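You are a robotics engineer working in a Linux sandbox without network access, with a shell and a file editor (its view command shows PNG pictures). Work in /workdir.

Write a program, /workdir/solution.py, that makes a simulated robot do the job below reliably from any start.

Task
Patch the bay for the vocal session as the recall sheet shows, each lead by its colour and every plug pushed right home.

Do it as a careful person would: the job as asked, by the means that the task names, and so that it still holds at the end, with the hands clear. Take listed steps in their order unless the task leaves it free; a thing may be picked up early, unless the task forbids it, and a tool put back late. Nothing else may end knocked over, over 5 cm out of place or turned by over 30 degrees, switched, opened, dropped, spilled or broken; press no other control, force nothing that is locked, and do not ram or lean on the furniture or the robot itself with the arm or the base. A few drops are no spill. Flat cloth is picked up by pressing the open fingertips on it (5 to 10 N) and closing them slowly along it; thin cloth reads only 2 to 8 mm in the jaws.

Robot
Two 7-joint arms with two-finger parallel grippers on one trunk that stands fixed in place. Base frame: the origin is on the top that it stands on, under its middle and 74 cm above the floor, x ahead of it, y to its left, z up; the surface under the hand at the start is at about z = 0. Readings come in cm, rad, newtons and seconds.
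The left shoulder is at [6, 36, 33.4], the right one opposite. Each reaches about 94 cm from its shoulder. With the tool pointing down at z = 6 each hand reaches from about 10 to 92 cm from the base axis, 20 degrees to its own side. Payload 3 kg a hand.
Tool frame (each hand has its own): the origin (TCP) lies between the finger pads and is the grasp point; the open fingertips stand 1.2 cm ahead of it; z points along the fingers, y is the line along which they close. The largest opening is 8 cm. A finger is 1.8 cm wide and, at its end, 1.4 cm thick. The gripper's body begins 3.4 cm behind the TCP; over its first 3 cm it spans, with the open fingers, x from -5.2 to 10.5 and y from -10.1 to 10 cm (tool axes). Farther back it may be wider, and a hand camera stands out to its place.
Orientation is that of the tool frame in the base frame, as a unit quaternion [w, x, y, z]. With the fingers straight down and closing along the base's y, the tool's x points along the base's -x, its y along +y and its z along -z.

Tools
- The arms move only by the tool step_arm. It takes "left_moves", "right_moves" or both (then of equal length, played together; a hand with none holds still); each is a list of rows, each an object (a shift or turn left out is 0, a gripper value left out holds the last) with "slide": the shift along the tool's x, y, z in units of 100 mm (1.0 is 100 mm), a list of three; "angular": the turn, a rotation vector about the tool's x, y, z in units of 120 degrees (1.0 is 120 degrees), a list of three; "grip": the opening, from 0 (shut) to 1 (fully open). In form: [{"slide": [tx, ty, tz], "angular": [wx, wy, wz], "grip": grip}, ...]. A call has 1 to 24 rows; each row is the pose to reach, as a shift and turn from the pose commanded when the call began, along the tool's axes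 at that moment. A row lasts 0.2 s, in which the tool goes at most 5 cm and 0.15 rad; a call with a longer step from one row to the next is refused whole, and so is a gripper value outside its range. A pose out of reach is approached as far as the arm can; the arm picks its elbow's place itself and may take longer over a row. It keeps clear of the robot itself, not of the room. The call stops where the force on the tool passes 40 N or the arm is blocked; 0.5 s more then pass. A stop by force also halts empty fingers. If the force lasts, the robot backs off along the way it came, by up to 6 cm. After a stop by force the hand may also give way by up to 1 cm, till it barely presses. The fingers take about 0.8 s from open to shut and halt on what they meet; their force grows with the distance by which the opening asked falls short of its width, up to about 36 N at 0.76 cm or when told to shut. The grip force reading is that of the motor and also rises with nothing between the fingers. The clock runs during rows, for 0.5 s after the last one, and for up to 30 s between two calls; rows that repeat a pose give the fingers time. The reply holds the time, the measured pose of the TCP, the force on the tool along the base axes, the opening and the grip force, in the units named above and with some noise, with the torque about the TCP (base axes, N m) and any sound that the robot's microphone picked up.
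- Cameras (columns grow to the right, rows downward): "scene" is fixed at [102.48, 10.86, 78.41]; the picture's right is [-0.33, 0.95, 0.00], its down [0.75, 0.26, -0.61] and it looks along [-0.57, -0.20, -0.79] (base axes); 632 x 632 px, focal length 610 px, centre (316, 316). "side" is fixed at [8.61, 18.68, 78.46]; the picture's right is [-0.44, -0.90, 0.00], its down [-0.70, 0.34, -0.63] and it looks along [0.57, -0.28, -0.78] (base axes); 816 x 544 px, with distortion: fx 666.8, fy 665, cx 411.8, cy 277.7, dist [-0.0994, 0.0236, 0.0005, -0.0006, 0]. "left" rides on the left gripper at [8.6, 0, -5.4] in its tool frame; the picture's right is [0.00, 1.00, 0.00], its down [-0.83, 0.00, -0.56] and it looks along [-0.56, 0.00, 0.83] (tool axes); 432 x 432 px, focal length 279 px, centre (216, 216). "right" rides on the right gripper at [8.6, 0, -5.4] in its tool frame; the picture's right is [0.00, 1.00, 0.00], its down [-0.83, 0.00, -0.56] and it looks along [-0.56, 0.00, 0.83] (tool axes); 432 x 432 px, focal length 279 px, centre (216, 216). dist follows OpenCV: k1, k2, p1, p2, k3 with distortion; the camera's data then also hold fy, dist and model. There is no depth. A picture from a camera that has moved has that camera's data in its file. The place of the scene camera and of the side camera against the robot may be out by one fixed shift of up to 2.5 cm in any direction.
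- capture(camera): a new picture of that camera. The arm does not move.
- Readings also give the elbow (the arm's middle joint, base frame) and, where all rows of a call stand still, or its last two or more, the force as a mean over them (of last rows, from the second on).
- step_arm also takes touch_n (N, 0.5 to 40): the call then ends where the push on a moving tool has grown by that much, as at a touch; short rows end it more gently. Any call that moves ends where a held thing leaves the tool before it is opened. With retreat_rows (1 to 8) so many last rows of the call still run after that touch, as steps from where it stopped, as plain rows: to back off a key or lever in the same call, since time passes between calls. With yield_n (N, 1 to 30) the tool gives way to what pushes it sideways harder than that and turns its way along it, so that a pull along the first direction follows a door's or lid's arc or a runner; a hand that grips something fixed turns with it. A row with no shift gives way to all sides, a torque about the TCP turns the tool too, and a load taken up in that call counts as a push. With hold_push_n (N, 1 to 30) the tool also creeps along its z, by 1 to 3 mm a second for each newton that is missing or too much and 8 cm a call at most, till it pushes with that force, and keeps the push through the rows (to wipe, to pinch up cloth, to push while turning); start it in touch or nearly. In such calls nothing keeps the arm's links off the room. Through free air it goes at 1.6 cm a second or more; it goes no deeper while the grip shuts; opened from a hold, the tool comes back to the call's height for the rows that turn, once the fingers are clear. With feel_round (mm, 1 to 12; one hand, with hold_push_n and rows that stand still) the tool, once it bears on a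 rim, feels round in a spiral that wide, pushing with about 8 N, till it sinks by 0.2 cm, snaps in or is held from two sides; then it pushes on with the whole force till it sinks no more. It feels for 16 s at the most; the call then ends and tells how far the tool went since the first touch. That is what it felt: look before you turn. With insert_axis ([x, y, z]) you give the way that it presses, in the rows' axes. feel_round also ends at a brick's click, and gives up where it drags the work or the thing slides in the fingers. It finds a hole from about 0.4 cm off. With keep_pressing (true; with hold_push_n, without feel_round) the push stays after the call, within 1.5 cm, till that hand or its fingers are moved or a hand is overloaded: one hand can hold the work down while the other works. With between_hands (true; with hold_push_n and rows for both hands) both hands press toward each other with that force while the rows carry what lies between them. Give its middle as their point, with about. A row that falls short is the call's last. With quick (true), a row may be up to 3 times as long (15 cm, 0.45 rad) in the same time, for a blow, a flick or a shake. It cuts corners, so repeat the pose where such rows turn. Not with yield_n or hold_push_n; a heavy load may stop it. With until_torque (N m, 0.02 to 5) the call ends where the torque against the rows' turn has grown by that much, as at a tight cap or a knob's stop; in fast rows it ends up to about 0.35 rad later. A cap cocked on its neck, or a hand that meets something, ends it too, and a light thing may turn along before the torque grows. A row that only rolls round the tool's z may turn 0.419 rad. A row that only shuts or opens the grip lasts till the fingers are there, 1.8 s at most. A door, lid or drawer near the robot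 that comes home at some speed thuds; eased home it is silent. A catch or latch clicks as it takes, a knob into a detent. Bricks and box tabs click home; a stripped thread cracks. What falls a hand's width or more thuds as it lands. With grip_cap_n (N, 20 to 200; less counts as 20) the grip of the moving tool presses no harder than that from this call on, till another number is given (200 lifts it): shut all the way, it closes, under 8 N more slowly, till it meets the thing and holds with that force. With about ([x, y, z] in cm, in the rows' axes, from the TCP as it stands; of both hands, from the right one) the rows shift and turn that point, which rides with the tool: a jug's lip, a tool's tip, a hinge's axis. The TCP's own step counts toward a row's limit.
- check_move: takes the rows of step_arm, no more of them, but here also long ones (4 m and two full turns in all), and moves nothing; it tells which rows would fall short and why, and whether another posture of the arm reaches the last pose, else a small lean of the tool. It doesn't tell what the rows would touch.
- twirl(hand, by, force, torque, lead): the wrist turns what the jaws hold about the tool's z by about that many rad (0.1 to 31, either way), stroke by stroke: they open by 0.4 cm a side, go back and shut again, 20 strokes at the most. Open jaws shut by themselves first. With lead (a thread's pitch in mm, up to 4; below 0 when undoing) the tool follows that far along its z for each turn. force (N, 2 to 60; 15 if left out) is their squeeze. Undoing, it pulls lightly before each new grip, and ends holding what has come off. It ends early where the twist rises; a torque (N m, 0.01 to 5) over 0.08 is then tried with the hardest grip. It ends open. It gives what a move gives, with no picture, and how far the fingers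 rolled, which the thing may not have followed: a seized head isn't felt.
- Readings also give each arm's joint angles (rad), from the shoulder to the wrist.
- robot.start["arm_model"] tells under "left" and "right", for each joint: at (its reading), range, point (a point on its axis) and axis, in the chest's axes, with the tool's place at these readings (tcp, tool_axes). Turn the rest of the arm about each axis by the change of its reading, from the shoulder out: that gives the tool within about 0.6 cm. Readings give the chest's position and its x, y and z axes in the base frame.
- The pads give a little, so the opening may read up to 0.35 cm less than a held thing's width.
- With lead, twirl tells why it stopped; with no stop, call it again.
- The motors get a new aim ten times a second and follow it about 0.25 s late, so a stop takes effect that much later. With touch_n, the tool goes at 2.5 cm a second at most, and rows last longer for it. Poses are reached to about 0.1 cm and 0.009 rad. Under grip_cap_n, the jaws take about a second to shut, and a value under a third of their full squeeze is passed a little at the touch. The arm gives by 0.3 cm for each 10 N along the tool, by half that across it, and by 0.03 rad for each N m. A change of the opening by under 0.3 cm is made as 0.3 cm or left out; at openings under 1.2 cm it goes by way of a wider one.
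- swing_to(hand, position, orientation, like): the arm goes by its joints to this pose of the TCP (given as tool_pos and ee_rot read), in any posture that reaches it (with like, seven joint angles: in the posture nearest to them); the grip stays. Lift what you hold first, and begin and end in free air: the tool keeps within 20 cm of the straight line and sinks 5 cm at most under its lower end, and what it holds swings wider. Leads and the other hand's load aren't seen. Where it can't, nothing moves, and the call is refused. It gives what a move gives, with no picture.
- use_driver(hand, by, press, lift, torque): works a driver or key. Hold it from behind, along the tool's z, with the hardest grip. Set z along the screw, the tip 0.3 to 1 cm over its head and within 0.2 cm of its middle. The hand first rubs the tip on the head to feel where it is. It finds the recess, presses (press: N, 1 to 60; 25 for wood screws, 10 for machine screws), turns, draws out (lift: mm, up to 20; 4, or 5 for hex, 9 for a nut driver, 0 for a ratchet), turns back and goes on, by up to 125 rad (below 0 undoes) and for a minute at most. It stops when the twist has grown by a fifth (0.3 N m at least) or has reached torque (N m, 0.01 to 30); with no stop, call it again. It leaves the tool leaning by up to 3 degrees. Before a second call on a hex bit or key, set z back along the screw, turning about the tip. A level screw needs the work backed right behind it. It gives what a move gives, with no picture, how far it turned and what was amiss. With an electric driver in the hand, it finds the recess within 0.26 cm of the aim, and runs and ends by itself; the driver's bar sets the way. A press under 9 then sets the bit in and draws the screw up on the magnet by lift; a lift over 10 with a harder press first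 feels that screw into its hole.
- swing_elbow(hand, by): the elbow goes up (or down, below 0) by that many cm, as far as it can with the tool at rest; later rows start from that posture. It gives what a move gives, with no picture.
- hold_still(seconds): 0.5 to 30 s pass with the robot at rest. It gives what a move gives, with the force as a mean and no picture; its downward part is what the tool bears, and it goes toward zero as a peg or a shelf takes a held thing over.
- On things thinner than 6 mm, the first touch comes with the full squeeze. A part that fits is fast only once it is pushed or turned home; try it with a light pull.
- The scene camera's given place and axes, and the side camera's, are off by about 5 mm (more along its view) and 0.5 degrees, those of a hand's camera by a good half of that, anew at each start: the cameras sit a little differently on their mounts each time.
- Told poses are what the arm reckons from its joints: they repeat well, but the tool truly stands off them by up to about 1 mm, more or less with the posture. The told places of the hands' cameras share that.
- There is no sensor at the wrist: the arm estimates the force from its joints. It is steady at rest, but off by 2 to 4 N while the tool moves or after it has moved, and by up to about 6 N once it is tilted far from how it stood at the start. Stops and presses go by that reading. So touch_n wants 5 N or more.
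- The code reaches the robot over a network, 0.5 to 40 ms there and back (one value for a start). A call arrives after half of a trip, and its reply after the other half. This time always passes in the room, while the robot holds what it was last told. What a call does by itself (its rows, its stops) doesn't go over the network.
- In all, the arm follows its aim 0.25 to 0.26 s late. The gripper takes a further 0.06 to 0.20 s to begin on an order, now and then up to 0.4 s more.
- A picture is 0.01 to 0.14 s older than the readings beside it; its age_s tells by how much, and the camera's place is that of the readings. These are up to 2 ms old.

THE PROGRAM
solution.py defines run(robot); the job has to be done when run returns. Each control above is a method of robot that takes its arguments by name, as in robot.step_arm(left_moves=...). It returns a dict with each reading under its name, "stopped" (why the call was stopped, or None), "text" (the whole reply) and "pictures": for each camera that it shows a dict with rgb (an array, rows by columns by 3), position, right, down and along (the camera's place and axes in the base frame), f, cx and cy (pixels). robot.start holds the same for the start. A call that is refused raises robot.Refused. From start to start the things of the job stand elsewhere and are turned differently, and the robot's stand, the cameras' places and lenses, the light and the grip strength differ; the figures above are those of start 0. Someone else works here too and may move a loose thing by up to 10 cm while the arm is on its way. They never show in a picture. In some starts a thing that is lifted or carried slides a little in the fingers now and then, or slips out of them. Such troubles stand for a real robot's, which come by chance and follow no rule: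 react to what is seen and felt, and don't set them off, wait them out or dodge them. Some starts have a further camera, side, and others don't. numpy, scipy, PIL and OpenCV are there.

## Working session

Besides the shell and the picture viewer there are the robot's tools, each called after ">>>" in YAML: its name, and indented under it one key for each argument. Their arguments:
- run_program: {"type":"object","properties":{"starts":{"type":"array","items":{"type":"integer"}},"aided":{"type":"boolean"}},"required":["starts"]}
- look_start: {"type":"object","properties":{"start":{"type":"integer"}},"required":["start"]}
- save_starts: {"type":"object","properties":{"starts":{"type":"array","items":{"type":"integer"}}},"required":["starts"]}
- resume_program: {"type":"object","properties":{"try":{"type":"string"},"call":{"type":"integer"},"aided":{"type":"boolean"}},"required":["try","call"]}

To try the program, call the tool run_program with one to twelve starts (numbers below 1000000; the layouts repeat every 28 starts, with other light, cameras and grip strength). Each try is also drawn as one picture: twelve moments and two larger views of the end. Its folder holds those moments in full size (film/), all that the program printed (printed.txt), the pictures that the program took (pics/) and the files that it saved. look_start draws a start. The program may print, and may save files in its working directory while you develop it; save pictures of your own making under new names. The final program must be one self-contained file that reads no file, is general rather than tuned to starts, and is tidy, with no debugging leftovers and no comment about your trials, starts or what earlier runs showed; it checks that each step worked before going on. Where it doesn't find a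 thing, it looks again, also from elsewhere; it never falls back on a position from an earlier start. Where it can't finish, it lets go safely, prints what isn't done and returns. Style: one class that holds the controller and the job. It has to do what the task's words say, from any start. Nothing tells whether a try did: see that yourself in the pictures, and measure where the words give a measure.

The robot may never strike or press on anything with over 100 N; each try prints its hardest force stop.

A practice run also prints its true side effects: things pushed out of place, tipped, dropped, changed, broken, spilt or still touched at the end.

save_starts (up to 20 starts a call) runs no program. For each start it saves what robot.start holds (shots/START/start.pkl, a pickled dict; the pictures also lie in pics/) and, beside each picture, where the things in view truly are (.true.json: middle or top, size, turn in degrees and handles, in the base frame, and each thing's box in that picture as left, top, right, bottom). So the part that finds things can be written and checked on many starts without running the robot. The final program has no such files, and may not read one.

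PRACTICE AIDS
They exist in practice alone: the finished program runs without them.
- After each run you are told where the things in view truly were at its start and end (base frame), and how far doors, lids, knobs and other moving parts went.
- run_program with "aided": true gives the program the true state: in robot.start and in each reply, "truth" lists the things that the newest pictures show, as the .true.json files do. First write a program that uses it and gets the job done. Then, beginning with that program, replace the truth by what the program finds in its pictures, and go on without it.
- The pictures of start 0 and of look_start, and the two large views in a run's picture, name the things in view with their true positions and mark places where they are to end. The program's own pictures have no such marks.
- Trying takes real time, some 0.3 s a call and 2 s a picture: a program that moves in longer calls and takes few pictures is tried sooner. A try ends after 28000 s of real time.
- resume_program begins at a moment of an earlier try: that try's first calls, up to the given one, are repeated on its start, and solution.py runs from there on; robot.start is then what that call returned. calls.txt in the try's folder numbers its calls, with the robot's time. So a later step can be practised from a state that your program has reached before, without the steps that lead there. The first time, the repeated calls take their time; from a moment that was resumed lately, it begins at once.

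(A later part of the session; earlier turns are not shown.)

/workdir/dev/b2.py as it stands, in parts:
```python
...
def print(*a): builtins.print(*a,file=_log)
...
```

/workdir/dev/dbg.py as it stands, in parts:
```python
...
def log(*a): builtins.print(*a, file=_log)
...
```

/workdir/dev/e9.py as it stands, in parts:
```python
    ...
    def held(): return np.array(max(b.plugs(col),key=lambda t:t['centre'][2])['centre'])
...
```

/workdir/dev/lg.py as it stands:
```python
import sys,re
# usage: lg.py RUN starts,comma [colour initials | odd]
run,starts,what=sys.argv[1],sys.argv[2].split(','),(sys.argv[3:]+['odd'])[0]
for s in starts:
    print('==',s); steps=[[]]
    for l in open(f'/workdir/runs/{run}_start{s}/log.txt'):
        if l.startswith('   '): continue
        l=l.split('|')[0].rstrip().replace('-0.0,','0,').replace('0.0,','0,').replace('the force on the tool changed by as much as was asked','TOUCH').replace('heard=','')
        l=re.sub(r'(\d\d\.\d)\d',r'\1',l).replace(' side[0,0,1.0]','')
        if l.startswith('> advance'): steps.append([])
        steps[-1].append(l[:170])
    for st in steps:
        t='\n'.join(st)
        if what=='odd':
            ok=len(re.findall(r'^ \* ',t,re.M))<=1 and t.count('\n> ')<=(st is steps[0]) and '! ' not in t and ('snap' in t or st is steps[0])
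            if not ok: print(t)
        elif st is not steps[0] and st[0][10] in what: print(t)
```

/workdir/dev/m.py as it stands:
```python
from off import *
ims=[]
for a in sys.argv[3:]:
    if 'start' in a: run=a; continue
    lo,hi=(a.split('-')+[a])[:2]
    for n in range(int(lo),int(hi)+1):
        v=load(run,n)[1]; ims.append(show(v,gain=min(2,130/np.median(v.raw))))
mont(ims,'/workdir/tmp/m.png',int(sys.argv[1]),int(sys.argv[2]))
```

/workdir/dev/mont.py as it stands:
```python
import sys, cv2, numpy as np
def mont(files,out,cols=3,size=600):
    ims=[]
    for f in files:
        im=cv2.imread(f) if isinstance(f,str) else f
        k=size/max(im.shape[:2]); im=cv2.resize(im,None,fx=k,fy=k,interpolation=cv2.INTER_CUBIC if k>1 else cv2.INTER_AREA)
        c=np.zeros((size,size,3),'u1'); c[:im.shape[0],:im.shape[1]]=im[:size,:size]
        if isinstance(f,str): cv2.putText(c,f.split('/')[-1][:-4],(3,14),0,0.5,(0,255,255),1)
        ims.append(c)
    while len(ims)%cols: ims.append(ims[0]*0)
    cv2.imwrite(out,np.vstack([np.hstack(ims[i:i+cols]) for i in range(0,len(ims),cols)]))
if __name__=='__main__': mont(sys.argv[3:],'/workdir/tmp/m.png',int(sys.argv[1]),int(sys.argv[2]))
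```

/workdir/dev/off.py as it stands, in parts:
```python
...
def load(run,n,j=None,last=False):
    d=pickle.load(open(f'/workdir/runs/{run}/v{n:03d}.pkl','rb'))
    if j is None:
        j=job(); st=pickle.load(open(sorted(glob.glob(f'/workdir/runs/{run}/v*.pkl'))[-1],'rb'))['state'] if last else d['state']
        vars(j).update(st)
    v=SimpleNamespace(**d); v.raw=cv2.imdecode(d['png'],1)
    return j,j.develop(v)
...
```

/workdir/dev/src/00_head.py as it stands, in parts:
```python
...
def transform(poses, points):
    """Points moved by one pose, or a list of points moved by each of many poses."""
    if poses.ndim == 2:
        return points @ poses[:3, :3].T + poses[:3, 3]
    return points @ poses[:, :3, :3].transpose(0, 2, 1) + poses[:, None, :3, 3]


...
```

```bash
cd /workdir/dev; python3 lg.py 028 166 w | grep -v look_at | cut -c1-230 | tail -n +71 | head -50; python3 m.py 4 400 028_start166 64-69 75 76 104 105 107 140
```

```text
> replug white #817 v147
< choose_relay G(r s45 c29/4 at[47.4,-18.9,5.3] side[0.1,1.0,0.0]) [[0.26,-0.97,-0.0],[54.5,-11.0,0.84]]
> relay white #817 v147
< reach G(r s45 c29/4 at[47.4,-18.9,5.3] side[0.1,1.0,0.0])
 * #825 st r (47.4,-18.0,11.6) F4 w1.30  pop
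< inspect v153 1:0.00 2:0.00 3:0.00 4:0.00 5:0.00 A:0.00 B:0.00 C:0.00 D:0.00 G:0.00 TRUE off: g0.1
> advance white #861 v154
< find ([[54.6,-11.1,1.74],[-0.25,0.96,-0.12]],[[53.3,-12.5,0.69],[0.93,0.37,0.0]]) TRUE
< reach G(r s44 c12/0 at[54.6,-11.2,1.7] side[0,0.1,1.0]) (1, 5)
< held v158 p44(0.99,-0.00,2.24) -> p44(0.99,0.02,2.25) TRUE
< held v159 p44(0.99,0.02,2.25) -> p43(0.98,0.02,2.27) TRUE
< carry S(h-5 c3)
 * #892 st r (47.4,-17.9,8.52) F2 w1.30 sank (-0.02,0.09,-0.76)
 * #894 st r (47.5,-18.0,7.10) F1 w1.29 sank (0.09,0.05,-1.43) snap
< insert True
> advance white #897 v160
< find ([[47.2,-13.4,0.9],[-0.96,-0.14,0.22]]) TRUE
< choose_relay G(r s70 c25/0 at[47.3,-13.5,0.9] side[0.1,0.6,0.8]) [[0.94,-0.34,-0.0],[44.0,-10.9,0.84]]
> relay white #904 v162
< reach G(r s70 c25/0 at[47.3,-13.5,0.9] side[0.1,0.6,0.8])
 * #912 st r (45.9,-12.7,2.34) F10 w5.19
 * #913 st r (46.2,-12.8,2.45) F10 w0.00
!  relay failed: no plug is in the fingers
> recover  #913 v163
< inspect v169 1:0.00 2:0.00 3:0.00 4:0.00 5:0.00 A:0.00 B:0.00 C:0.00 D:0.00 F:0.00 G:0.00 TRUE off: g0.1
> advance white #941 v170
< find ([[46.5,-13.9,0.62],[-0.91,0.08,0.4]]) TRUE
< choose_relay G(r s45 c38/0 at[46.5,-13.9,0.6] side[0.3,0.8,0.5]) [[0.94,-0.34,-0.0],[44.0,-10.9,0.84]]
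> relay white #948 v172
< reach G(r s45 c38/0 at[46.5,-13.9,0.6] side[0.3,0.8,0.5])
 * #956 st r (45.3,-10.9,2.82) F3 w5.16 TOUCH
!  relay failed: the fingers met something on the way to the plug
> recover  #956 v173
< inspect v179 1:0.00 2:0.00 3:0.00 4:0.00 5:0.00 A:0.00 B:0.00 C:0.00 D:0.00 F:0.00 G:0.00 TRUE off: g0.1
> advance white #984 v180
< find ([[46.6,-13.7,0.86],[-0.98,-0.05,0.19]]) TRUE
< choose_relay None None
> replug white #991 v182
< reach G(r s44 c11/5 at[47.4,-18.9,5.3] side[0,1.0,0.0]) (1, 5)
 * #999 st r (47.3,-18.1,11.5) F4 w1.29  pop
< held v182 p44(1.00,-0.00,2.27) -> p44(1.13,0.02,2.40) TRUE
< held v183 p44(1.13,0.02,2.40) -> p43(1.10,0.03,2.42) TRUE
< carry S(h-5 c3)
 * #1015 st r (47.5,-18.0,8.77) F1 w1.29 sank (0.02,0.07,-0.67)
 * #1017 st r (47.5,-18.0,7.40) F1 w1.30 sank (0.07,-0.02,-1.37) snap
< insert True
< inspect v190 1:0.00 2:0.00 3:0.00 4:0.00 5:0.00 A:0.00 B:0.00 C:0.00 D:0.00 F:0.00 G:0.00 TRUE off: g0.1
END {(0,2):0 (1,2):0 (0,1):0 (1,0):0 (1,1):0 (0,3):0 (1,6):0 (0,4):0 (1,3):0 (0,0):0 (1,5):0} 2444s
```

View /workdir/tmp/m.png

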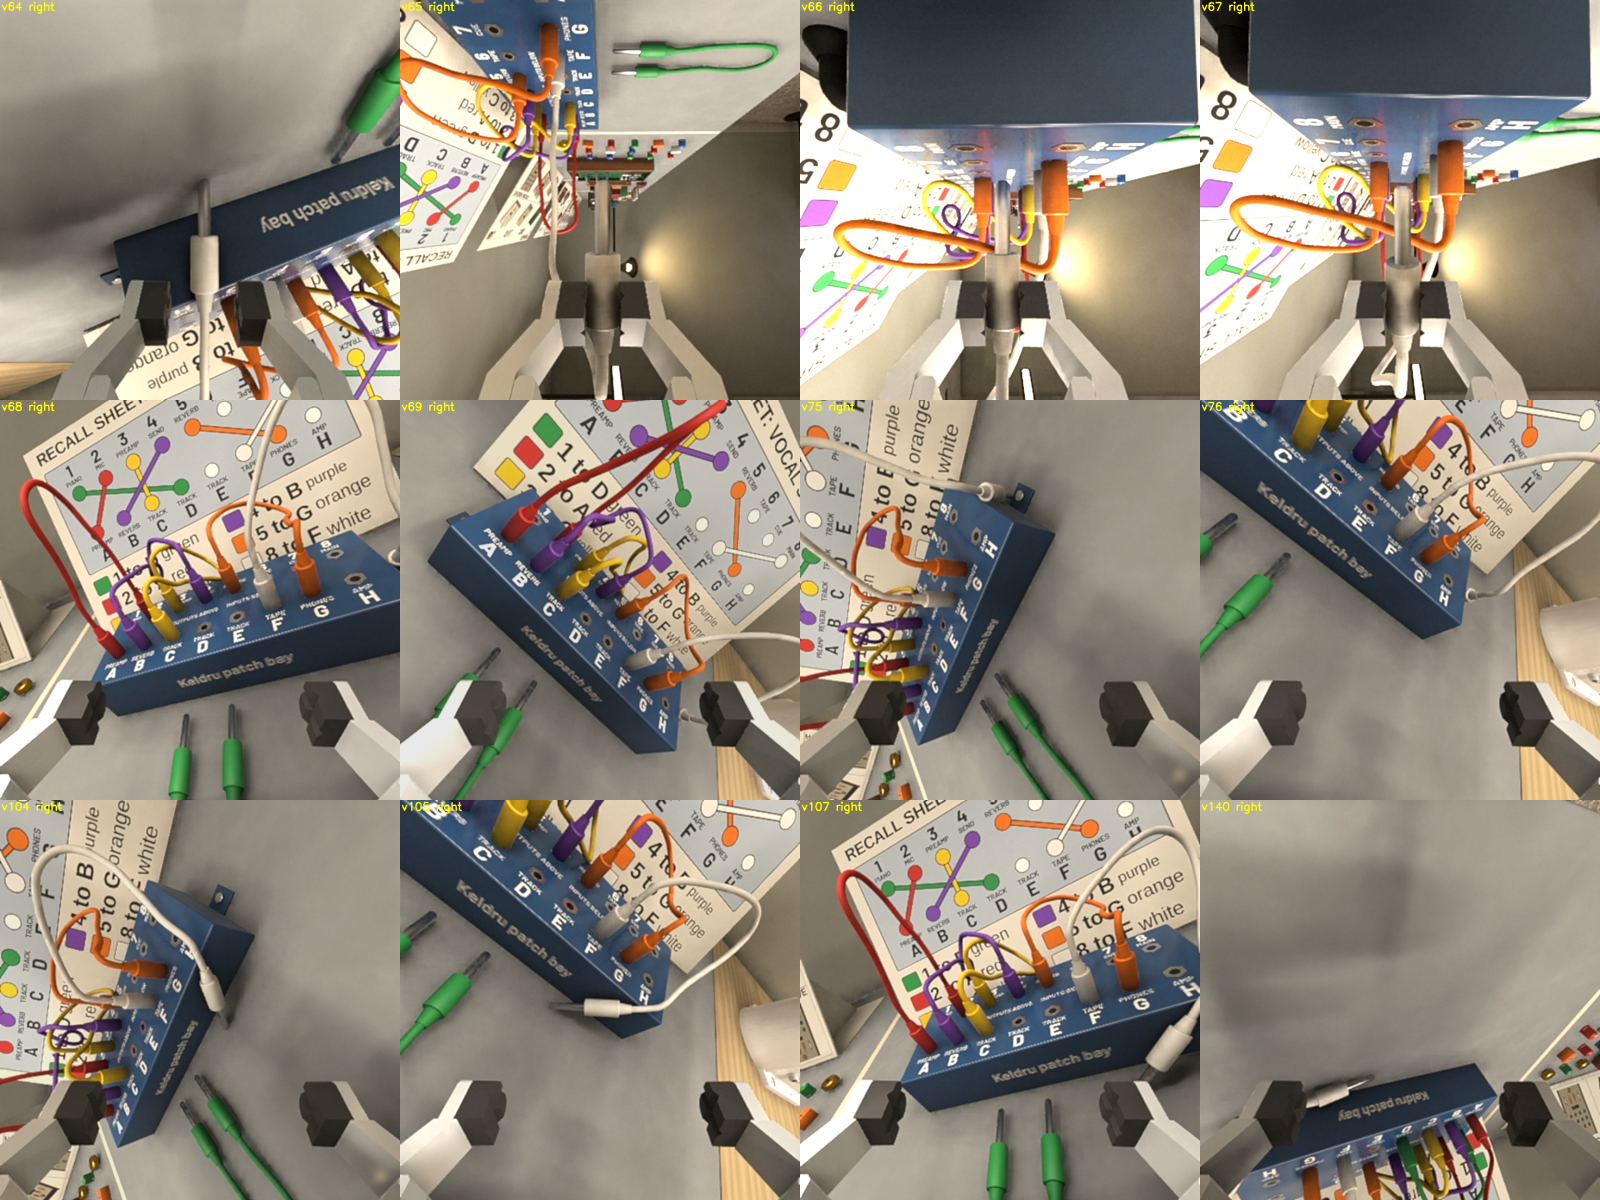

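```bash
cd /workdir/runs/028_start166; grep -n -E "#(41[0-9]|42[0-9]|43[0-4]) " log.txt | cut -c1-260; head -c 1500 /workdir/dev/dbg.py
```

```text
860:   #410 st r (42.65,-13.88,23.13) F5 w1.26   | t811 [-0.1, -0.2, 0.8, 2.6, -0.5, 0.8, -3.3]
861:   #411 st r (42.65,-13.88,23.13) F5 w1.26   | t812 [-0.1, -0.2, 0.8, 2.6, -0.5, 0.8, -3.3]
863:   #412 sw r (40.39,-14.28,23.06) F2 w1.26   | t814 [0.3, -0.4, 0.4, 2.8, -1.5, 0.6, -2.9]
864:   #413 sw r (38.14,-14.67,23.05) F5 w1.26   | t816 [-0.1, -0.6, 0.9, 2.9, -2.2, 0.3, -2.7]
865:   #414 sw r (35.87,-14.95,23.03) F4 w1.26   | t817 [-0.4, -0.8, 1.1, 2.7, -2.4, -0.2, -2.9]
868:   #417 st r (35.84,-17.62,22.89) F5 w1.26   | t820 [-0.3, -0.8, 1.1, 2.8, -2.5, -0.1, -2.9]
869:   #418 st r (35.91,-21.74,22.88) F3 w1.26   | t821 [-0.2, -0.8, 0.9, 2.9, -2.6, -0.0, -2.9]
870:   #419 st r (40.08,-21.71,16.52) F3 w1.26   | t822 [-0.5, -0.4, 1.1, 2.9, -2.6, 0.3, -3.1]
871:   #420 st r (40.33,-21.69,11.52) F5 w1.26   | t824 [-0.7, -0.1, 1.2, 2.9, -2.5, 0.6, -3.3]
875:   #423 st r (40.35,-21.67,10.48) F2 w1.26   | t826 [-0.7, 0.0, 1.2, 2.9, -2.5, 0.8, -3.4]
877: * #424 st r (40.12,-21.53,9.93) F3 w1.27  (-0.23,0.12,-0.28) | t844 [-0.7, 0.1, 1.2, 2.9, -2.5, 0.8, -3.4]
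878:   #425 st r (40.13,-21.55,12.61) F4 w1.27   | t845 [-0.6, -0.2, 1.2, 2.9, -2.5, 0.6, -3.2]
881:   #428 st r (40.81,-23.02,10.29) F4 w1.27   | t848 [-0.7, 0.0, 1.1, 2.9, -2.6, 0.8, -3.3]
883: * #429 st r (40.75,-22.74,9.01) F2 w1.27 sank (-0.06,0.28,-0.88) | t866 [-0.7, 0.2, 1.1, 2.9, -2.6, 0.8, -3.4]
884:   #430 st r (40.34,-23.04,9.05) F3 w1.27   | t866 [-0.7, 0.1, 1.1, 2.9, -2.6, 0.8, -3.4]
886: * #431 st r (39.62,-23.25,6.61) F3 w1.30 sank (-0.74,-0.19,-2.40) | t872 [-0.6, 0.3, 1.0, 2.9, -2.6, 0.9, -3.5]
887:   #432 st r (39.62,-23.24,6.60) F4 w2.00   | t873 [-0.6, 0.3, 1.0, 2.9, -2.6, 0.9, -3.5]
888:   #433 st r (40.55,-23.03,7.98) F3 w2.00   | t876 [0.2, 0.1, 0.1, 2.7, -2.4, 0.2, -3.6]
889:   #434 st r (40.56,-23.03,7.98) F2 w0.00   | t877 [0.2, 0.1, 0.1, 2.7, -2.4, 0.2, -3.6]
891:> recover  #434 v68


# ======================= development harness
import pickle, time, traceback, builtins
np.set_printoptions(precision=2, suppress=True, linewidth=200)
_log = open("log.txt", "w", buffering=1)
def log(*a): builtins.print(*a, file=_log)
class Proxy:
    def __init__(s, r): s.r = r; s.start = r.start; s.Refused = r.Refused; s.n = 0; s.truth = None
    def __getattr__(s, name):
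        def f(**kw):
            try: o = getattr(s.r, name)(**kw)
            except s.Refused as e:
                log('   REFUSED', name, e); raise
            s.n += 1; s.truth = o.get('truth')
            h = kw.get('hand') or ('left' if 'left_moves' in kw else 'right' if 'right_moves' in kw else None)
            if 'feel_round' in kw: log('   raw', o['stopped'])
            if h:
                st = (o['stopped'] or '').split(';')[0].split('): ')[-1].replace('it sank and bears again, or is held from two sides', 'sank').replace('the force on the tool passed its limit', 'FORCE').split('(')[0][:70]
                extra = ' '.join(fmt(v) if 'went' in k else f'{k}={v}' for k, v in o.items() if 'sound' in k or 'heard' in k or 'went' in k)
                loud = st or extra or norm(o[h + '_contact_force']) > 9
                log((' * ' if loud else '   ') + '#%d' % s.n, name[:2], h[0], fmt(o[h + '_tool_pos']), 'F%.0f' % norm(o[h + '_contact_force']), 'w%.2f' % o[h + '_gripper_width'],
                    st, extra, '| t%.0f' % o['time_s'], np.round(o[h + '_joint angles'], 1).tolist())
            retu
```

```bash
cd /workdir/dev; python3 lg.py 028 144 w | grep -v look_at | cut -c1-200 | head -48; python3 lg.py 028 163 y | grep -v look_at | cut -c1-200 | head -48
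```

```text
== 144
> advance white #364 v59
< find ([[73.4,-24.7,0.69],[0.35,0.94,0.0]],[[77.2,-26.2,0.69],[0.34,0.94,0.0]]) TRUE
< choose_relay G(r s70 c13/0 at[73.4,-24.8,0.7]) [[0.26,-0.97,-0.0],[69.4,-16.0,0.68]]
< choose_with_room G(r s51 c16/0 at[73.4,-24.8,0.7])
< reach G(r s51 c16/0 at[73.4,-24.8,0.7]) (1, 5)
< held v63 p51(1.13,0.00,2.02) -> p52(1.16,-0.00,2.01) TRUE
< held v64 p52(1.16,-0.00,2.01) -> p51(1.13,-0.00,2.03) TRUE
< carry S(h0 c3)
 * #399 st r (47.2,-22.9,8.24) F6 w1.26 sank (-0.03,0.05,-0.78)
 * #401 st r (47.3,-23.0,7.08) F6 w1.26 sank (-0.02,0.02,-1.21) snap
< insert True
> advance white #404 v65
< find ([[43.0,-19.2,2.84],[-0.23,-0.26,0.94]]) TRUE
< reach G(l s44 c10/0 at[43.1,-19.2,2.8] side[-0.1,1.0,0.3]) (0, 7)
< held v68 p44(1.03,-0.00,2.21) -> p42(0.97,0.03,2.26) TRUE
!  carry failed: the arm fell short
> recover  #434 v69
< inspect v75 2:0.00 3:0.00 4:0.00 5:0.00 A:0.00 B:0.00 C:0.00 F:0.00 G:0.00 TRUE off:
> advance white #469 v76
< find ([[44.0,-19.7,1.91],[-0.8,-0.01,0.6]]) TRUE
< choose_relay G(r s45 c32/0 at[44.1,-19.8,1.9] side[0.1,1.0,0.1]) [[0.94,-0.34,-0.0],[43.9,-16.0,0.68]]
> relay white #476 v78
< reach G(r s45 c32/0 at[44.1,-19.8,1.9] side[0.1,1.0,0.1])
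 * #485 st r (42.6,-18.7,3.61) F10 w1.83
!  relay failed: no plug is in the fingers
> recover  #485 v79
< inspect v85 2:0.00 3:0.00 4:0.00 5:0.00 A:0.00 B:0.00 C:0.00 F:0.00 G:0.00 TRUE off:
> advance white #513 v86
< find ([[44.6,-19.8,1.89],[-0.82,0.01,0.58]]) TRUE
< choose_relay G(r s45 c39/0 at[44.6,-19.8,1.9] side[0.1,1.0,0.1]) [[0.94,-0.34,-0.0],[43.9,-16.0,0.68]]
> relay white #520 v88
< reach G(r s45 c39/0 at[44.6,-19.8,1.9] side[0.1,1.0,0.1])
 * #528 st r (43.0,-17.6,3.36) F2 w0.00 the held thing left the tool
!  relay failed: no plug is in the fingers
> recover  #528 v89
< inspect v95 2:0.00 3:0.00 4:0.00 5:0.00 A:0.00 B:0.00 C:0.00 F:0.00 G:0.00 TRUE off:
> advance white #555 v96
< find ([[44.4,-19.7,1.94],[-0.82,0,0.57]]) TRUE
> replug white #562 v98
< reach G(l s44 c7/4 at[47.3,-23.9,5.1] side[0.1,1.0,0.0]) (1, 5)
 * #571 st l (47.4,-23.0,11.4) F2 w1.25  pop
< held v98 p44(1.04,0.00,2.21) -> p44(1.21,0.01,2.36) TRUE
< held v99 p44(1.21,0.01,2.36) -> p46(1.36,0.01,2.42) TRUE
< carry S(h-5 c2)
 * #585 st l (47.3,-23.1,8.65) F3 w1.29 sank (-0.03,0.04,-0.74)
 * #587 st l (47.3,-23.1,7.48) F2 w1.29 sank (-0.07,0.03,-1.17) snap
< insert True
== 163
> advance yellow #43 v13
< find ([[74.3,-16.6,0.69],[-0.41,0.91,0.0]],[[70.6,-18.3,0.69],[-0.41,0.91,0.0]]) TRUE 74.2,-16.2,0.7/90 70.6,-17.9,0.7/90
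< choose_relay G(r s90 c11/0 at[70.7,-18.3,0.7]) [[0.26,-0.97,-0.0],[63.4,-3.04,0.69]]
> relay yellow #49 v15
< reach G(r s90 c11/0 at[70.7,-18.3,0.7])
> advance yellow #65 v16
< find ([[63.4,-3.1,0.69],[-0.24,0.97,0.0]],[[71.9,0.2,1.07],[-0.64,0.71,0.29]]) TRUE 71.7,0.5,1.2/73 63.4,-2.7,0.7/90
< reach G(r s44 c7/2 at[63.4,-3.1,0.7]) (0, 2)
< held v19 p44(1.02,0.00,2.18) -> p44(1.01,-0.00,2.19) TRUE 56.6,-4.6,5.6/4 56.6,-11.1,16.6/1
< held v20 p44(1.01,-0.00,2.19) -> p44(1.01,0.00,2.19) TRUE 56.7,-14.8,3.4/6 56.6,-23.1,9.6/1
< carry S(h-80 c2)
 * #94 st r (57.4,-22.9,8.37) F4 w1.27 sank (0.07,0.06,-0.73)
 * #96 st r (57.4,-22.9,7.18) F3 w1.27 sank (0.07,0.08,-1.20) snap
< insert True
> advance yellow #100 v21
< find ([[56.4,-14.4,2.85],[-0.19,-0.16,0.97]]) TRUE 56.4,-14.5,3.3/15 56.7,-23.1,5.4/1
< reach G(l s44 c3/0 at[56.5,-14.4,2.8] side[0,1.0,0.2]) (1, 2)
< held v24 p44(1.04,0.00,2.28) -> p44(1.07,-0.00,2.32) TRUE 56.7,-13.9,15.5/12 56.7,-23.1,5.4/0
< held v25 p44(1.07,-0.00,2.32) -> p44(1.09,0.02,2.33) TRUE 56.6,-18.4,9.7/12 56.7,-23.1,5.4/0
< carry S(h0 c0)
 * #128 st l (56.8,-18.1,9.75) F10 w1.31  (0.15,0.00,-0.54)
< held v26 p44(1.09,0.02,2.33) -> p51(1.16,-0.03,2.03) TRUE 56.8,-17.9,10.8/28 56.7,-23.1,5.4/0
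 * #133 st l (56.7,-18.2,9.10) F3 w1.31 sank (0.00,-0.21,-0.81)
 * #135 st l (56.8,-18.0,6.51) F5 w1.31 sank (0.19,0.02,-2.62)
!  insert failed: no plug is in the fingers
> recover  #138 v27
< inspect v28 3:0.00 TRUE off: y-2.6
> advance yellow #149 v29
< find ([[57.9,-13.4,2.51],[-0.28,-0.5,0.82]]) TRUE 57.9,-13.6,2.8/36 56.7,-23.1,5.4/0
< reach G(l s44 c2/0 at[58.0,-13.4,2.5] side[-0.2,0.9,0.5]) (1, 2)
< held v32 p44(0.99,-0.00,2.15) -> p71(1.68,-0.03,1.47) TRUE 56.6,-13.1,15.5/27 56.7,-23.1,5.4/0
< carry None
!  advance failed: the plug could not be set in as it was held
> recover  #175 v33
< inspect v34 3:0.00 TRUE off:
> advance yellow #186 v35
< find ([[65.6,-14.1,1.86],[-0.8,-0.21,0.57]]) TRUE 65.3,-14.2,2.0/56 56.7,-23.1,5.4/0
< choose_relay G(r s70 c13/0 at[65.6,-14.1,1.9] side[0.5,0.4,0.8]) [[1.0,0.09,-0.0],[75.4,-11.0,0.69]]
> relay yellow #193 v37
< reach G(r s70 c13/0 at[65.6,-14.1,1.9] side[0.5,0.4,0.8])
 * #203 st r (65.0,-14.0,3.67) F11 w3.52
 * #204 st r (65.7,-14.1,3.68) F27 w0.00
!  relay failed: no plug is in the fingers
> recover  #204 v38
 * #206 st r (65.5,-14.0,3.67) F2 w2.00 TOUCH
< inspect v39 3:0.00 TRUE off:
> advance yellow #217 v40
```

```bash
cd /workdir/dev; sed -n '/def held_plug/,/def socket_of/p;/def edginess/,/def search/p;/def likeness/,/def edginess/p' src/30_plugs.py; python3 m.py 3 520 028_start163 20 24-26 32 37
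```

```text
    def likeness(plugs, view, margin=0.16):
        """How well each plug's outline fits the view's colour map, compared this far in and outside."""
        points, normals = outline(plugs, view.camera[:3, 3])
        inner, outer = (sample(view.map, project(view, points + way * normals)) for way in (-margin, margin))
        return (inner - outer)[:, ~METAL].mean(axis=1) - 0.25 * inner[:, METAL].mean(axis=1)

    @staticmethod
    def edginess(plugs, view):
    def edginess(plugs, view):
        """How much of each plug's outline lies on edges of any colour."""
        points, normals = outline(plugs, view.camera[:3, 3])
        margin = max(0.07, 1.2 / pixels_per_cm(view, plugs[0, 0]))
        inner, outer = (sample(view.shades, project(view, points + way * normals)) for way in (-margin, margin))
        in_picture = np.minimum(inner, outer).min(axis=2) > 2
        return (np.tanh(norm(inner - outer, axis=2) / 0.6) * in_picture).mean(axis=1)

    def fit(self, plugs, views, edges=0.5):
        """How well each plug fits the views; the edges count by this share, the colour by the rest."""
        return np.mean([edges * self.edginess(plugs, view) + (1 - edges) * self.likeness(plugs, view)
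                        for view in views], axis=0)

    @staticmethod
    def mark(view, colour, place):
        """Gives a view its map of this colour, for plugs near this place."""
        view.map = colour_map(view, colour, pixels_per_cm(view, place)) * view.clear
        return view

    @staticmethod
    def varied(plug, values, up, pivot=BARREL / 2):
        """The plug shifted (sideways, up, along) and tilted (sideways, up) about a point of its barrel."""
        up, side, along = frame(plug[0], plug[1], up)[:3, :3].T
        axis = unit(along + values[:, 3:5] @ [side, up])
        centre = plug[0] + pivot * along + values[:, :3] @ [side, up, along]
        return np.stack([centre - pivot * axis, axis], axis=1)

    def refine(self, plug, views, edges):
        """The best fitting plug near this one, and its fit; with just one view it keeps its height."""
        free, up = (1, X + Y + 1e-3 * Z) if len(views) > 1 else (0, Z)
        values, _ = self.climb(lambda values: self.fit(self.varied(plug, values, up), views, edges),
                               np.zeros(5), [0.2, 0.2 * free, 0.3, 0.12, 0.12 * free], count=150)
        plugs = self.varied(plug, values[None], up)
        return plugs[0], self.fit(plugs, views)[0]

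    def search(self, colour, views, centre, extent, height=0):
    def held_plug(self, hand, held, trust=0.022):
        """Measures anew how the plug sits in the tool frame; it takes this much to doubt its former slant.

        The plug's outline has an edge on it and none just inside it, unlike the clutter behind.
        """
        def score(values):
            points, normals = outline(self.varied(expected, values, side, 2.2), view.camera[:3, 3], PLUG_END)
            shades = np.array([sample(view.shades, project(view, points + way * normals))
                               for way in (0.04, -0.04, -0.14, -0.22)])
            on, inside = np.log1p(norm(shades[::2] - shades[1::2], axis=3) / 0.15).mean(axis=2)
            doubt = np.log1p((values / [0.08, 0.1, 0.3, 0.02, 0.06]) ** 2) @ [0.03, 0.05 + trust, 0.03, 0.03, trust]
            return on - inside - doubt

        view = self.look(hand)
        self.check_hold(hand)
        expected, side = moved(view.tool, held), view.tool[:3, :3] @ (X - Z)
        grid = lattice([0], np.arange(-0.3, 0.31, 0.15), np.arange(-1.2, 1.2, 0.04), [0], np.arange(-0.48, 0.5, 0.04))
        values, _ = self.climb(score, grid[score(grid).argmax()], [0.04, 0.08, 0.04, 0.012, 0.04])
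        return moved(inv(view.tool), self.varied(expected, values[None], side, 2.2)[0])

    def seated_plug(self, socket, hand=None):
        return np.array([self.socket_place(socket, hand) + self.proud.get(socket, 0) * Z, Z])

    def socket_of(self, plug):
```

View /workdir/tmp/m.png

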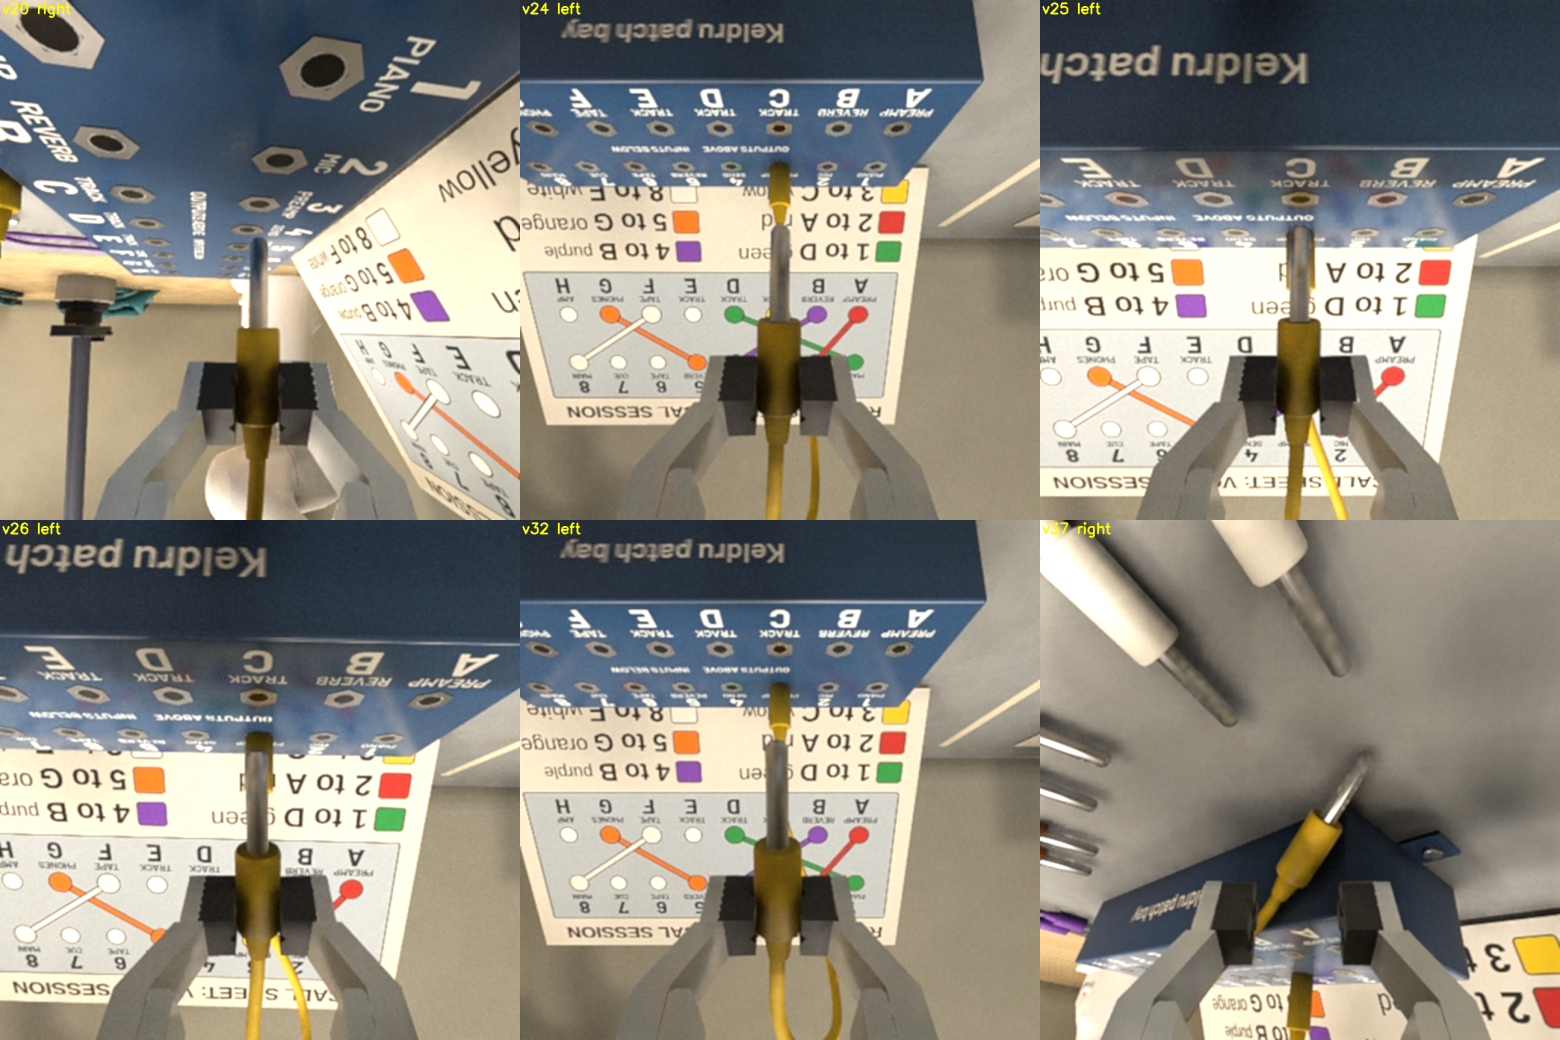

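```bash
cd /workdir/dev; ls; grep -l held_plug *.py; cat h*.py | head -80
```

```text
a1.py
b2.py
base.py
build.sh
cm.py
dbg.py
e1.py
e10.py
e11.py
e12.py
e13.py
e14.py
e15.py
e2.py
e3.py
e4.py
e5.py
e6.py
e7.py
e8.py
e9.py
ed.py
el.py
h1.py
hd.py
hf.py
hf2.py
hf3.py
hg.py
jm.py
kin.py
lf.py
lg.py
m.py
mk.sh
mont.py
off.py
p1.py
p2.py
p3.py
p4.py
ps.py
q1.py
q10.py
q2.py
q3.py
q4.py
q5.py
q6.py
q7.py
q8.py
q9.py
rs.sh
sl.py
sol.py
src
st.py
t1.py
t2.py
t3.py
t4.py
u.py
v.py
w1.py
w2.py
x1.py
x2.py
x3.py
dbg.py
e1.py
e12.py
e2.py
e5.py
h1.py
q1.py
sol.py
x1.py
from off import *
import re,ast
def cases(pat):
    for f in sorted(glob.glob(f'../runs/{pat}/log.txt')):
        L=open(f).read().split('\n')
        for i,l in enumerate(L):
            m=re.match(r'< held_plug \((\w+), (\w+), (\[\[.*?\]\])\) -> (\[\[.*?\]\])',l)
            if m and L[i-2].startswith('> carry'):
                j,v=load(f.split('/')[2],int(L[i-1].split()[1][1:]))
                yield f.split('/')[2],j,v,m[1],m[2],np.array(ast.literal_eval(m[3])),np.array(ast.literal_eval(m[4]))
def true_held(v,c):
    T=truth(v,c)
    if not T: return None
    t=min(T,key=lambda t:norm(t['centre']-v.tool[:3,3])); a=np.radians(np.arange(10,80,.25)); ax=np.column_stack([-np.sin(a),0*a,-np.cos(a)])
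    tl=np.degrees(np.arccos((ax@v.tool[:3,:3].T)[:,2])); k=np.argmin(abs(tl-t['tilt'])+.03*abs(np.degrees(a)-43))
    return np.array([transform(inv(v.tool),np.array(t['centre']))-.3*ax[k],ax[k]])
pitch=lambda h:np.degrees(np.arctan2(-h[1,0],-h[1,2]))
if __name__=='__main__':
  ims=[]
  for run,j,v,c,h,prior,est in cases('015_*'):
    t=true_held(v,c)
    if t is not None and abs(pitch(prior)-45)>1.5:
        tip=lambda p:p[0]-3*p[1]
        print(run[9:],v.n,c[0],'prior %.0f est %.0f true %.0f'%(pitch(prior),pitch(est),pitch(t)),'tip err',(tip(est)-tip(t)),'sh',t[0])
    if t is None or abs(pitch(prior)-45)>1.5:
        ims.append(show(v,[moved(v.tool,est)],k=3,gain=min(2.5,150/np.median(v.raw)))[450:1200,480:820])
  cv2.imwrite('/workdir/tmp/m.png',cv2.resize(np.hstack(ims[:8]),None,fx=.65,fy=.65,interpolation=cv2.INTER_AREA))
# dataset of held views with truth
from off import *
import re
data=[]
for d in sorted(glob.glob('/workdir/runs/01[789]_start*')):
    run=d.split('/')[-1]; L=open(d+'/log.txt').readlines(); col=None
    for i,l in enumerate(L[:-1]):
        if l.startswith('> advance'): col=l.split()[2]
        m=re.match(r'< held v(\d+) p(\d+)\((.*?)\) -> p(\d+)\((.*?)\)',l)
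        if not m or col=='white': continue
        n=int(m[1]); dd=pickle.load(open(f'{d}/v{n:03d}.pkl','rb'))
        ts=[t for t in dd['truth'] or [] if t['name']==col+' jack plug']
        if not ts: continue
        t=min(ts,key=lambda t:norm(np.array(t['centre'])-dd['tool'][:3,3]))
        def H(p,s):
            a=np.radians(float(p)); return np.array([eval(s),[-np.sin(a),0,-np.cos(a)]])
        data.append(dict(run=run,n=n,col=col,before=H(m[2],m[3]),after=H(m[4],m[5]),t=t,tool=dd['tool'],second=L[i+1].startswith('< carry')))
pickle.dump(data,open('/workdir/tmp/held.pkl','wb')); print(len(data)); print(data[0]['t'])
rng=np.random.default_rng(0); ims=[]
sel=[x for x in data if x['t']['tilt']>=6][:14]+[data[k] for k in rng.choice(len(data),22)]
for x in sel:
    v=load(x['run'],x['n'])[1]
    im=cv2.resize(v.raw[160:290,190:245,::-1],None,fx=2.2,fy=2.2,interpolation=cv2.INTER_CUBIC); im=cv2.convertScaleAbs(im,alpha=1.3)
    cv2.putText(im,'%d'%x['t']['tilt'],(3,22),0,.7,(0,255,255),2); ims.append(im)
cv2.imwrite('/workdir/tmp/m.png',np.vstack([np.hstack(ims[k:k+12]) for k in (0,12,24)]))
from off import *
data=pickle.load(open('/workdir/tmp/held.pkl','rb'))
rng=np.random.default_rng(0)
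sel=[x for x in data if x['t']['tilt']>=5]+[x for x in data if x['t']['tilt']<5][::4]
j=job()
for x in sel:
    d=pickle.load(open(f"/workdir/runs/{x['run']}/v{x['n']:03d}.pkl",'rb')); vars(j).update(d['state']); x['v']=load(x['run'],x['n'],j)[1]
def table(T=0.16,C=0.3,w=(.12,.18,.2,.25,.25),L=3.0):
    G=[[(-L,s,-1,0,T) for s in (0.03,0.1)],
       [(-L+C*t,T+(SHAFT_R-T)*t,-.46,.89,0) for t in (.25,.5,.75)],
       [(t,SHAFT_R,0,1,0) for t in np.linspace(-2.6,-.3,8)],
       [(0,s,-1,0,BARREL_R) for s in (.42,.5,.58)],
       [(t,BARREL_R,0,1,0) for t in np.linspace(.15,1.0,6)]]
    r=np.array([(*row,wk/len(g)/2) for g,wk in zip(G,w) for row in g])
    return np.vstack([r,r*[1,-1,1,-1,1,1]]).T
def edges(plugs,view,tab,sat,m):
    al,si,na,ns,rim,w=tab; eye=view.camera[:3,3]
    sh,ax=plugs[:,None,0],plugs[:,None,1]
    spine=sh+al[:,None]*ax; across=unit(np.cross(ax,sh-eye))
    sl=np.sign(((spine-eye)*ax).sum(-1,keepdims=True))
    pts=spine+si[:,None]*across+sl*np.sqrt(np.maximum(rim**2-si**2,0))[:,None]*np.cross(across,ax)
    nr=na[:,None]*ax+ns[:,None]*across
    a,b=(sample(view.shades,project(view,pts+k*nr)) for k in (-m,m))
    return np.log1p(norm(a-b,axis=2)/sat)@w
def est(x,tab,sat=.15,m=.04,sc=(0.08,0.1,0.3,0.02,0.06),wt=(.03,.08,.03,.03,.03)):
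    view=x['v']; e=moved(view.tool,x['before']); side=view.tool[:3,:3]@(X-Z)
    e=np.array([e[0]+0.8*e[1],e[1]])
    def P(v):
```

```bash
cd /workdir/dev; cat > hs.py <<'E'
# dataset of held views with truth
from off import *
import re
pitch=lambda h:np.degrees(np.arctan2(-h[1,0],-h[1,2]))
def H(p,s):
    a=np.radians(float(p)); return np.array([eval(s),[-np.sin(a),0,-np.cos(a)]])
if __name__=='__main__':
  data=[]
  for d in sorted(glob.glob('/workdir/runs/02[2-9]_start*')+glob.glob('/workdir/runs/03*_start*')):
    run=d.split('/')[-1]
    try: L=open(d+'/log.txt').readlines()
    except: continue
    col=None; k=0
    for i,l in enumerate(L[:-1]):
        if l.startswith('> advance'): col=l.split()[2]; k=0
        m=re.match(r'< held v(\d+) p(\d+)\((.*?)\) -> p(\d+)\((.*?)\)',l)
        if not m or col is None: continue
        k+=1
        n=int(m[1]); dd=pickle.load(open(f'{d}/v{n:03d}.pkl','rb'))
        ts=[t for t in dd['truth'] or [] if t['name']==col+' jack plug']
        t=min(ts,key=lambda t:norm(np.array(t['centre'])-dd['tool'][:3,3])) if ts else None
        data.append(dict(run=run,n=n,k=k,col=col,before=H(m[2],m[3]),after=H(m[4],m[5]),t=t,tool=dd['tool'],second=L[i+1].startswith('< carry')))
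  pickle.dump(data,open('/workdir/tmp/held.pkl','wb')); print(len(data)); print(data[0]['t'])
  first=[x for x in data if x['k']==1 and x['t']]
  print(len(first),np.bincount([int(x['t']['tilt']) for x in first]))
  sec=[x for x in data if x['second'] and x['t']]
  print(len(sec),np.bincount([int(x['t']['tilt']) for x in sec]))
  for x in data:
    if x['t'] and x['t']['tilt']>=7 and (x['k']==1 or x['second']):
        c=transform(inv(x['tool']),np.array(x['t']['centre']))
        print(x['run'][1:3],x['run'][9:],x['n'],x['k'],x['col'][0],'%.0f->%.0f'%(pitch(x['before']),pitch(x['after'])),'tilt',int(x['t']['tilt']),'c',c[[0,2]],'est',(x['after'][0]+.3*x['after'][1])[[0,2]])
E
python3 hs.py | cut -c1-200 | head -70
```

```text
994
{'name': 'yellow jack plug', 'centre': [56.9, -6.2, 15.4], 'size': [1.4, 1.4, 6.8], 'yaw': -156.0, 'tilt': 7, 'foot_top_z': [11.9, 18.9]}
382 [100 212  25   9   9   5   5   4   1   1   0   2   3   1   0   0   1   0   0   0   0   0   0   0   0   1   0   2   0   0   0   0   1]
377 [116 185  32  15  12   5   1   3   3   0   0   1   1   0   0   1   1   0   0   0   0   0   0   0   0   0   0   0   0   0   0   0   0   0   0   0   0   1]
24 23 34 1 y 44->34 tilt 7 c [1.87 2.6 ] est [-0.18  2.06]
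24 23 143 1 g 44->62 tilt 27 c [0.99 1.59] est [1.11 1.64]
24 23 255 1 o 44->55 tilt 13 c [0.55 1.55] est [0.83 1.5 ]
24 23 428 1 g 61->61 tilt 7 c [1.12 1.77] est [1.08 1.81]
24 23 429 2 g 61->61 tilt 7 c [1.09 1.81] est [1.13 1.85]
26 23 24 1 y 44->58 tilt 11 c [1.16 1.84] est [1.26 1.81]
26 26 43 1 p 51->73 tilt 25 c [1.84 1.37] est [1.73 1.58]
26 26 116 1 r 44->45 tilt 8 c [0.68 2.19] est [0.83 2.22]
26 26 117 2 r 45->45 tilt 7 c [0.69 2.2 ] est [0.85 2.21]
26 26 157 1 g 44->39 tilt 32 c [0.49 1.53] est [0.12 2.16]
26 26 158 2 g 39->39 tilt 37 c [0.49 1.52] est [0.13 2.15]
26 26 193 1 p 44->40 tilt 7 c [0.69 1.91] est [0.69 2.08]
26 9 208 1 g 44->40 tilt 7 c [0.82 1.96] est [0.75 2.13]
27 107 25 1 y 44->63 tilt 11 c [1.06 1.7 ] est [1.22 1.56]
27 107 27 3 y 62->62 tilt 7 c [1.   1.68] est [1.2 1.6]
27 110 46 3 p 42->44 tilt 15 c [0.9  1.82] est [0.75 2.24]
27 115 38 1 r 46->39 tilt 12 c [0.94 2.04] est [0.53 2.48]
27 119 78 1 p 44->42 tilt 9 c [0.48 2.35] est [0.82 2.16]
27 119 79 2 p 42->42 tilt 11 c [0.58 2.36] est [0.81 2.12]
27 127 38 3 p 61->61 tilt 8 c [0.91 1.72] est [1.06 1.54]
27 127 80 3 g 37->36 tilt 8 c [0.86 1.99] est [0.56 2.1 ]
28 141 17 2 y 43->45 tilt 8 c [0.7  1.99] est [0.88 2.01]
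28 153 195 1 r 44->46 tilt 16 c [0.53 2.12] est [1.02 2.29]
28 153 197 3 r 44->44 tilt 16 c [0.46 2.23] est [0.72 2.07]
28 163 24 1 y 44->44 tilt 12 c [1.11 1.65] est [0.86 2.1 ]
28 163 25 2 y 44->44 tilt 12 c [1.12 1.68] est [0.88 2.11]
28 163 32 1 y 44->71 tilt 27 c [1.65 0.95] est [1.4  1.37]
28 166 43 1 p 45->60 tilt 12 c [1.16 2.05] est [1.18 1.94]
```

```bash
cd /workdir/dev; python3 lg.py 028 148 g | grep -v look_at | cut -c1-200 | tail -14; python3 lg.py 028 153 | grep -v look_at | grep -E "^> (adv|repl|relay|reseat|make)|^!" | cut -c1-60 | paste -sd' ' | sed 's/advance/adv/g; s/ v[0-9]*//g' | cut -c1-2600
```

```text
< insert True
> advance green #450 v74
< find ([[57.7,-14.0,2.98],[0.27,-0.31,0.91]]) TRUE 53.5,-18.9,5.4/1 57.7,-14.2,3.1/23
< reach G(l s44 c17/0 at[57.8,-14.0,3.0] side[0.1,1.0,0.3]) (0, 0)
< held v77 p44(1.00,0.00,2.22) -> p36(0.71,-0.07,2.39) TRUE 53.5,-18.9,5.4/1 64.3,-14.8,21.1/0
< held v78 p36(0.71,-0.07,2.39) -> p43(0.97,-0.07,2.26) TRUE 53.5,-18.9,5.4/1 64.6,-14.6,21.1/8
< held v79 p43(0.97,-0.07,2.26) -> p43(0.97,-0.07,2.26) TRUE 53.5,-18.9,5.4/1 64.5,-14.9,21.1/0
< held v80 p43(0.97,-0.07,2.26) -> p43(0.96,-0.07,2.27) TRUE 53.5,-18.9,5.4/1 62.9,-23.0,9.8/0
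< carry S(h-20 c14)
 * #483 st l (63.2,-22.2,9.11) F3 w1.26 sank (0.04,0.00,-1.23)
 * #485 st l (63.2,-22.2,7.76) F4 w1.26 sank (-0.02,-0.05,-1.27) snap
< insert True
< inspect v87 1:0.00 2:0.00 3:0.00 4:0.00 5:0.00 8:0.00 A:0.00 B:0.00 C:0.00 D:0.00 F:0.00 G:0.00 TRUE off: g0.3
END {(1,2):0 (0,2):0 (0,1):0 (1,0):0 (1,1):0 (0,3):0 (1,6):0 (0,4):0 (1,5):0 (0,7):0 (1,3):0 (0,0):0} 1494s
> adv yellow #43 > relay yellow #50 > adv yellow #67 > adv yellow #104 > adv red #143 !  insert failed: the plug would not go home > adv red #218 > replug red #218 !  insert failed: the plug would not go home > adv red #288 > replug red #288 !  insert failed: the plug would not go home > adv red #350 > replug red #350 > adv red #381 !  adv failed: no plug is in the fingers > adv red #428 !  adv failed: no plug is in the fingers > adv purple #464 > adv purple #509 > adv orange #549 > adv orange #589 > adv white #626 > make_room white #637 > adv white #652 > adv white #687 !  adv failed: the fingers met something on the way to t > adv white #735 !  adv failed: the fingers met something on the way to t > adv white #779 > relay white #786 !  relay failed: the fingers met something on the way to the > adv white #822 > replug white #829 > adv green #879 > relay green #886 > adv green #903 > make_room green #910 > adv green #926 !  insert failed: the plug would not go home > adv green #1000 > replug green #1000 > adv green #1032 !  adv failed: the fingers met something on the way to t > adv green #1076 !  adv failed: the fingers met something on the way to t > adv red #1119 > relay red #1135 > adv red #1155 !  insert failed: no plug is in the fingers > adv red #1218 > adv white #1254 !  find failed: stopped (left hand): the force on the tool p > adv white #1295 > adv green #1349 > relay green #1357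 > adv green #1374 > relay green #1382 > adv green #1398 !  confirm failed: the plug is no longer where it was seen > adv green #1440 > replug green #1448 !  carry failed: stopped in row 2 (right hand): the held thi > adv green #1496 > relay green #1503 > adv green #1521
```

```bash
cd /workdir/runs/028_start144; grep -E "#(42[4-9]|43[0-4]) " log.txt | cut -c1-160
```

```text
   #424 st l (42.46,-18.31,17.27) F2 w1.29   | t856 [0.6, 0.4, 0.4, 2.2, -0.1, 0.0, -0.7]
   #425 st l (42.43,-19.02,22.98) F2 w1.29   | t859 [0.5, 0.3, 0.4, 2.2, -0.0, 0.1, -0.7]
   #426 st l (42.43,-19.02,22.96) F2 w1.29   | t860 [0.5, 0.3, 0.4, 2.2, -0.0, 0.1, -0.7]
   #427 sw l (38.46,-19.32,22.83) F3 w1.29   | t861 [0.9, 0.3, 0.2, 2.3, 0.3, -0.3, -0.3]
   #430 st l (38.54,-22.12,22.83) F2 w1.29   | t864 [1.1, 0.4, 0.0, 2.2, 0.3, -0.2, -0.3]
   #431 st l (38.96,-24.36,21.89) F2 w1.29   | t865 [1.1, 0.4, 0.0, 2.1, 0.4, -0.2, -0.3]
   #432 sw l (39.01,-24.37,21.90) F4 w1.29   | t865 [1.1, 0.4, 0.0, 2.1, 0.4, -0.2, -0.3]
   #433 st l (39.56,-25.27,20.93) F3 w1.29   | t866 [1.1, 0.5, 0.0, 2.1, 0.3, -0.2, -0.3]
   #434 sw l (39.54,-25.26,20.94) F3 w1.29   | t867 [1.1, 0.5, 0.0, 2.1, 0.3, -0.2, -0.3]
> recover  #434 v69
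```

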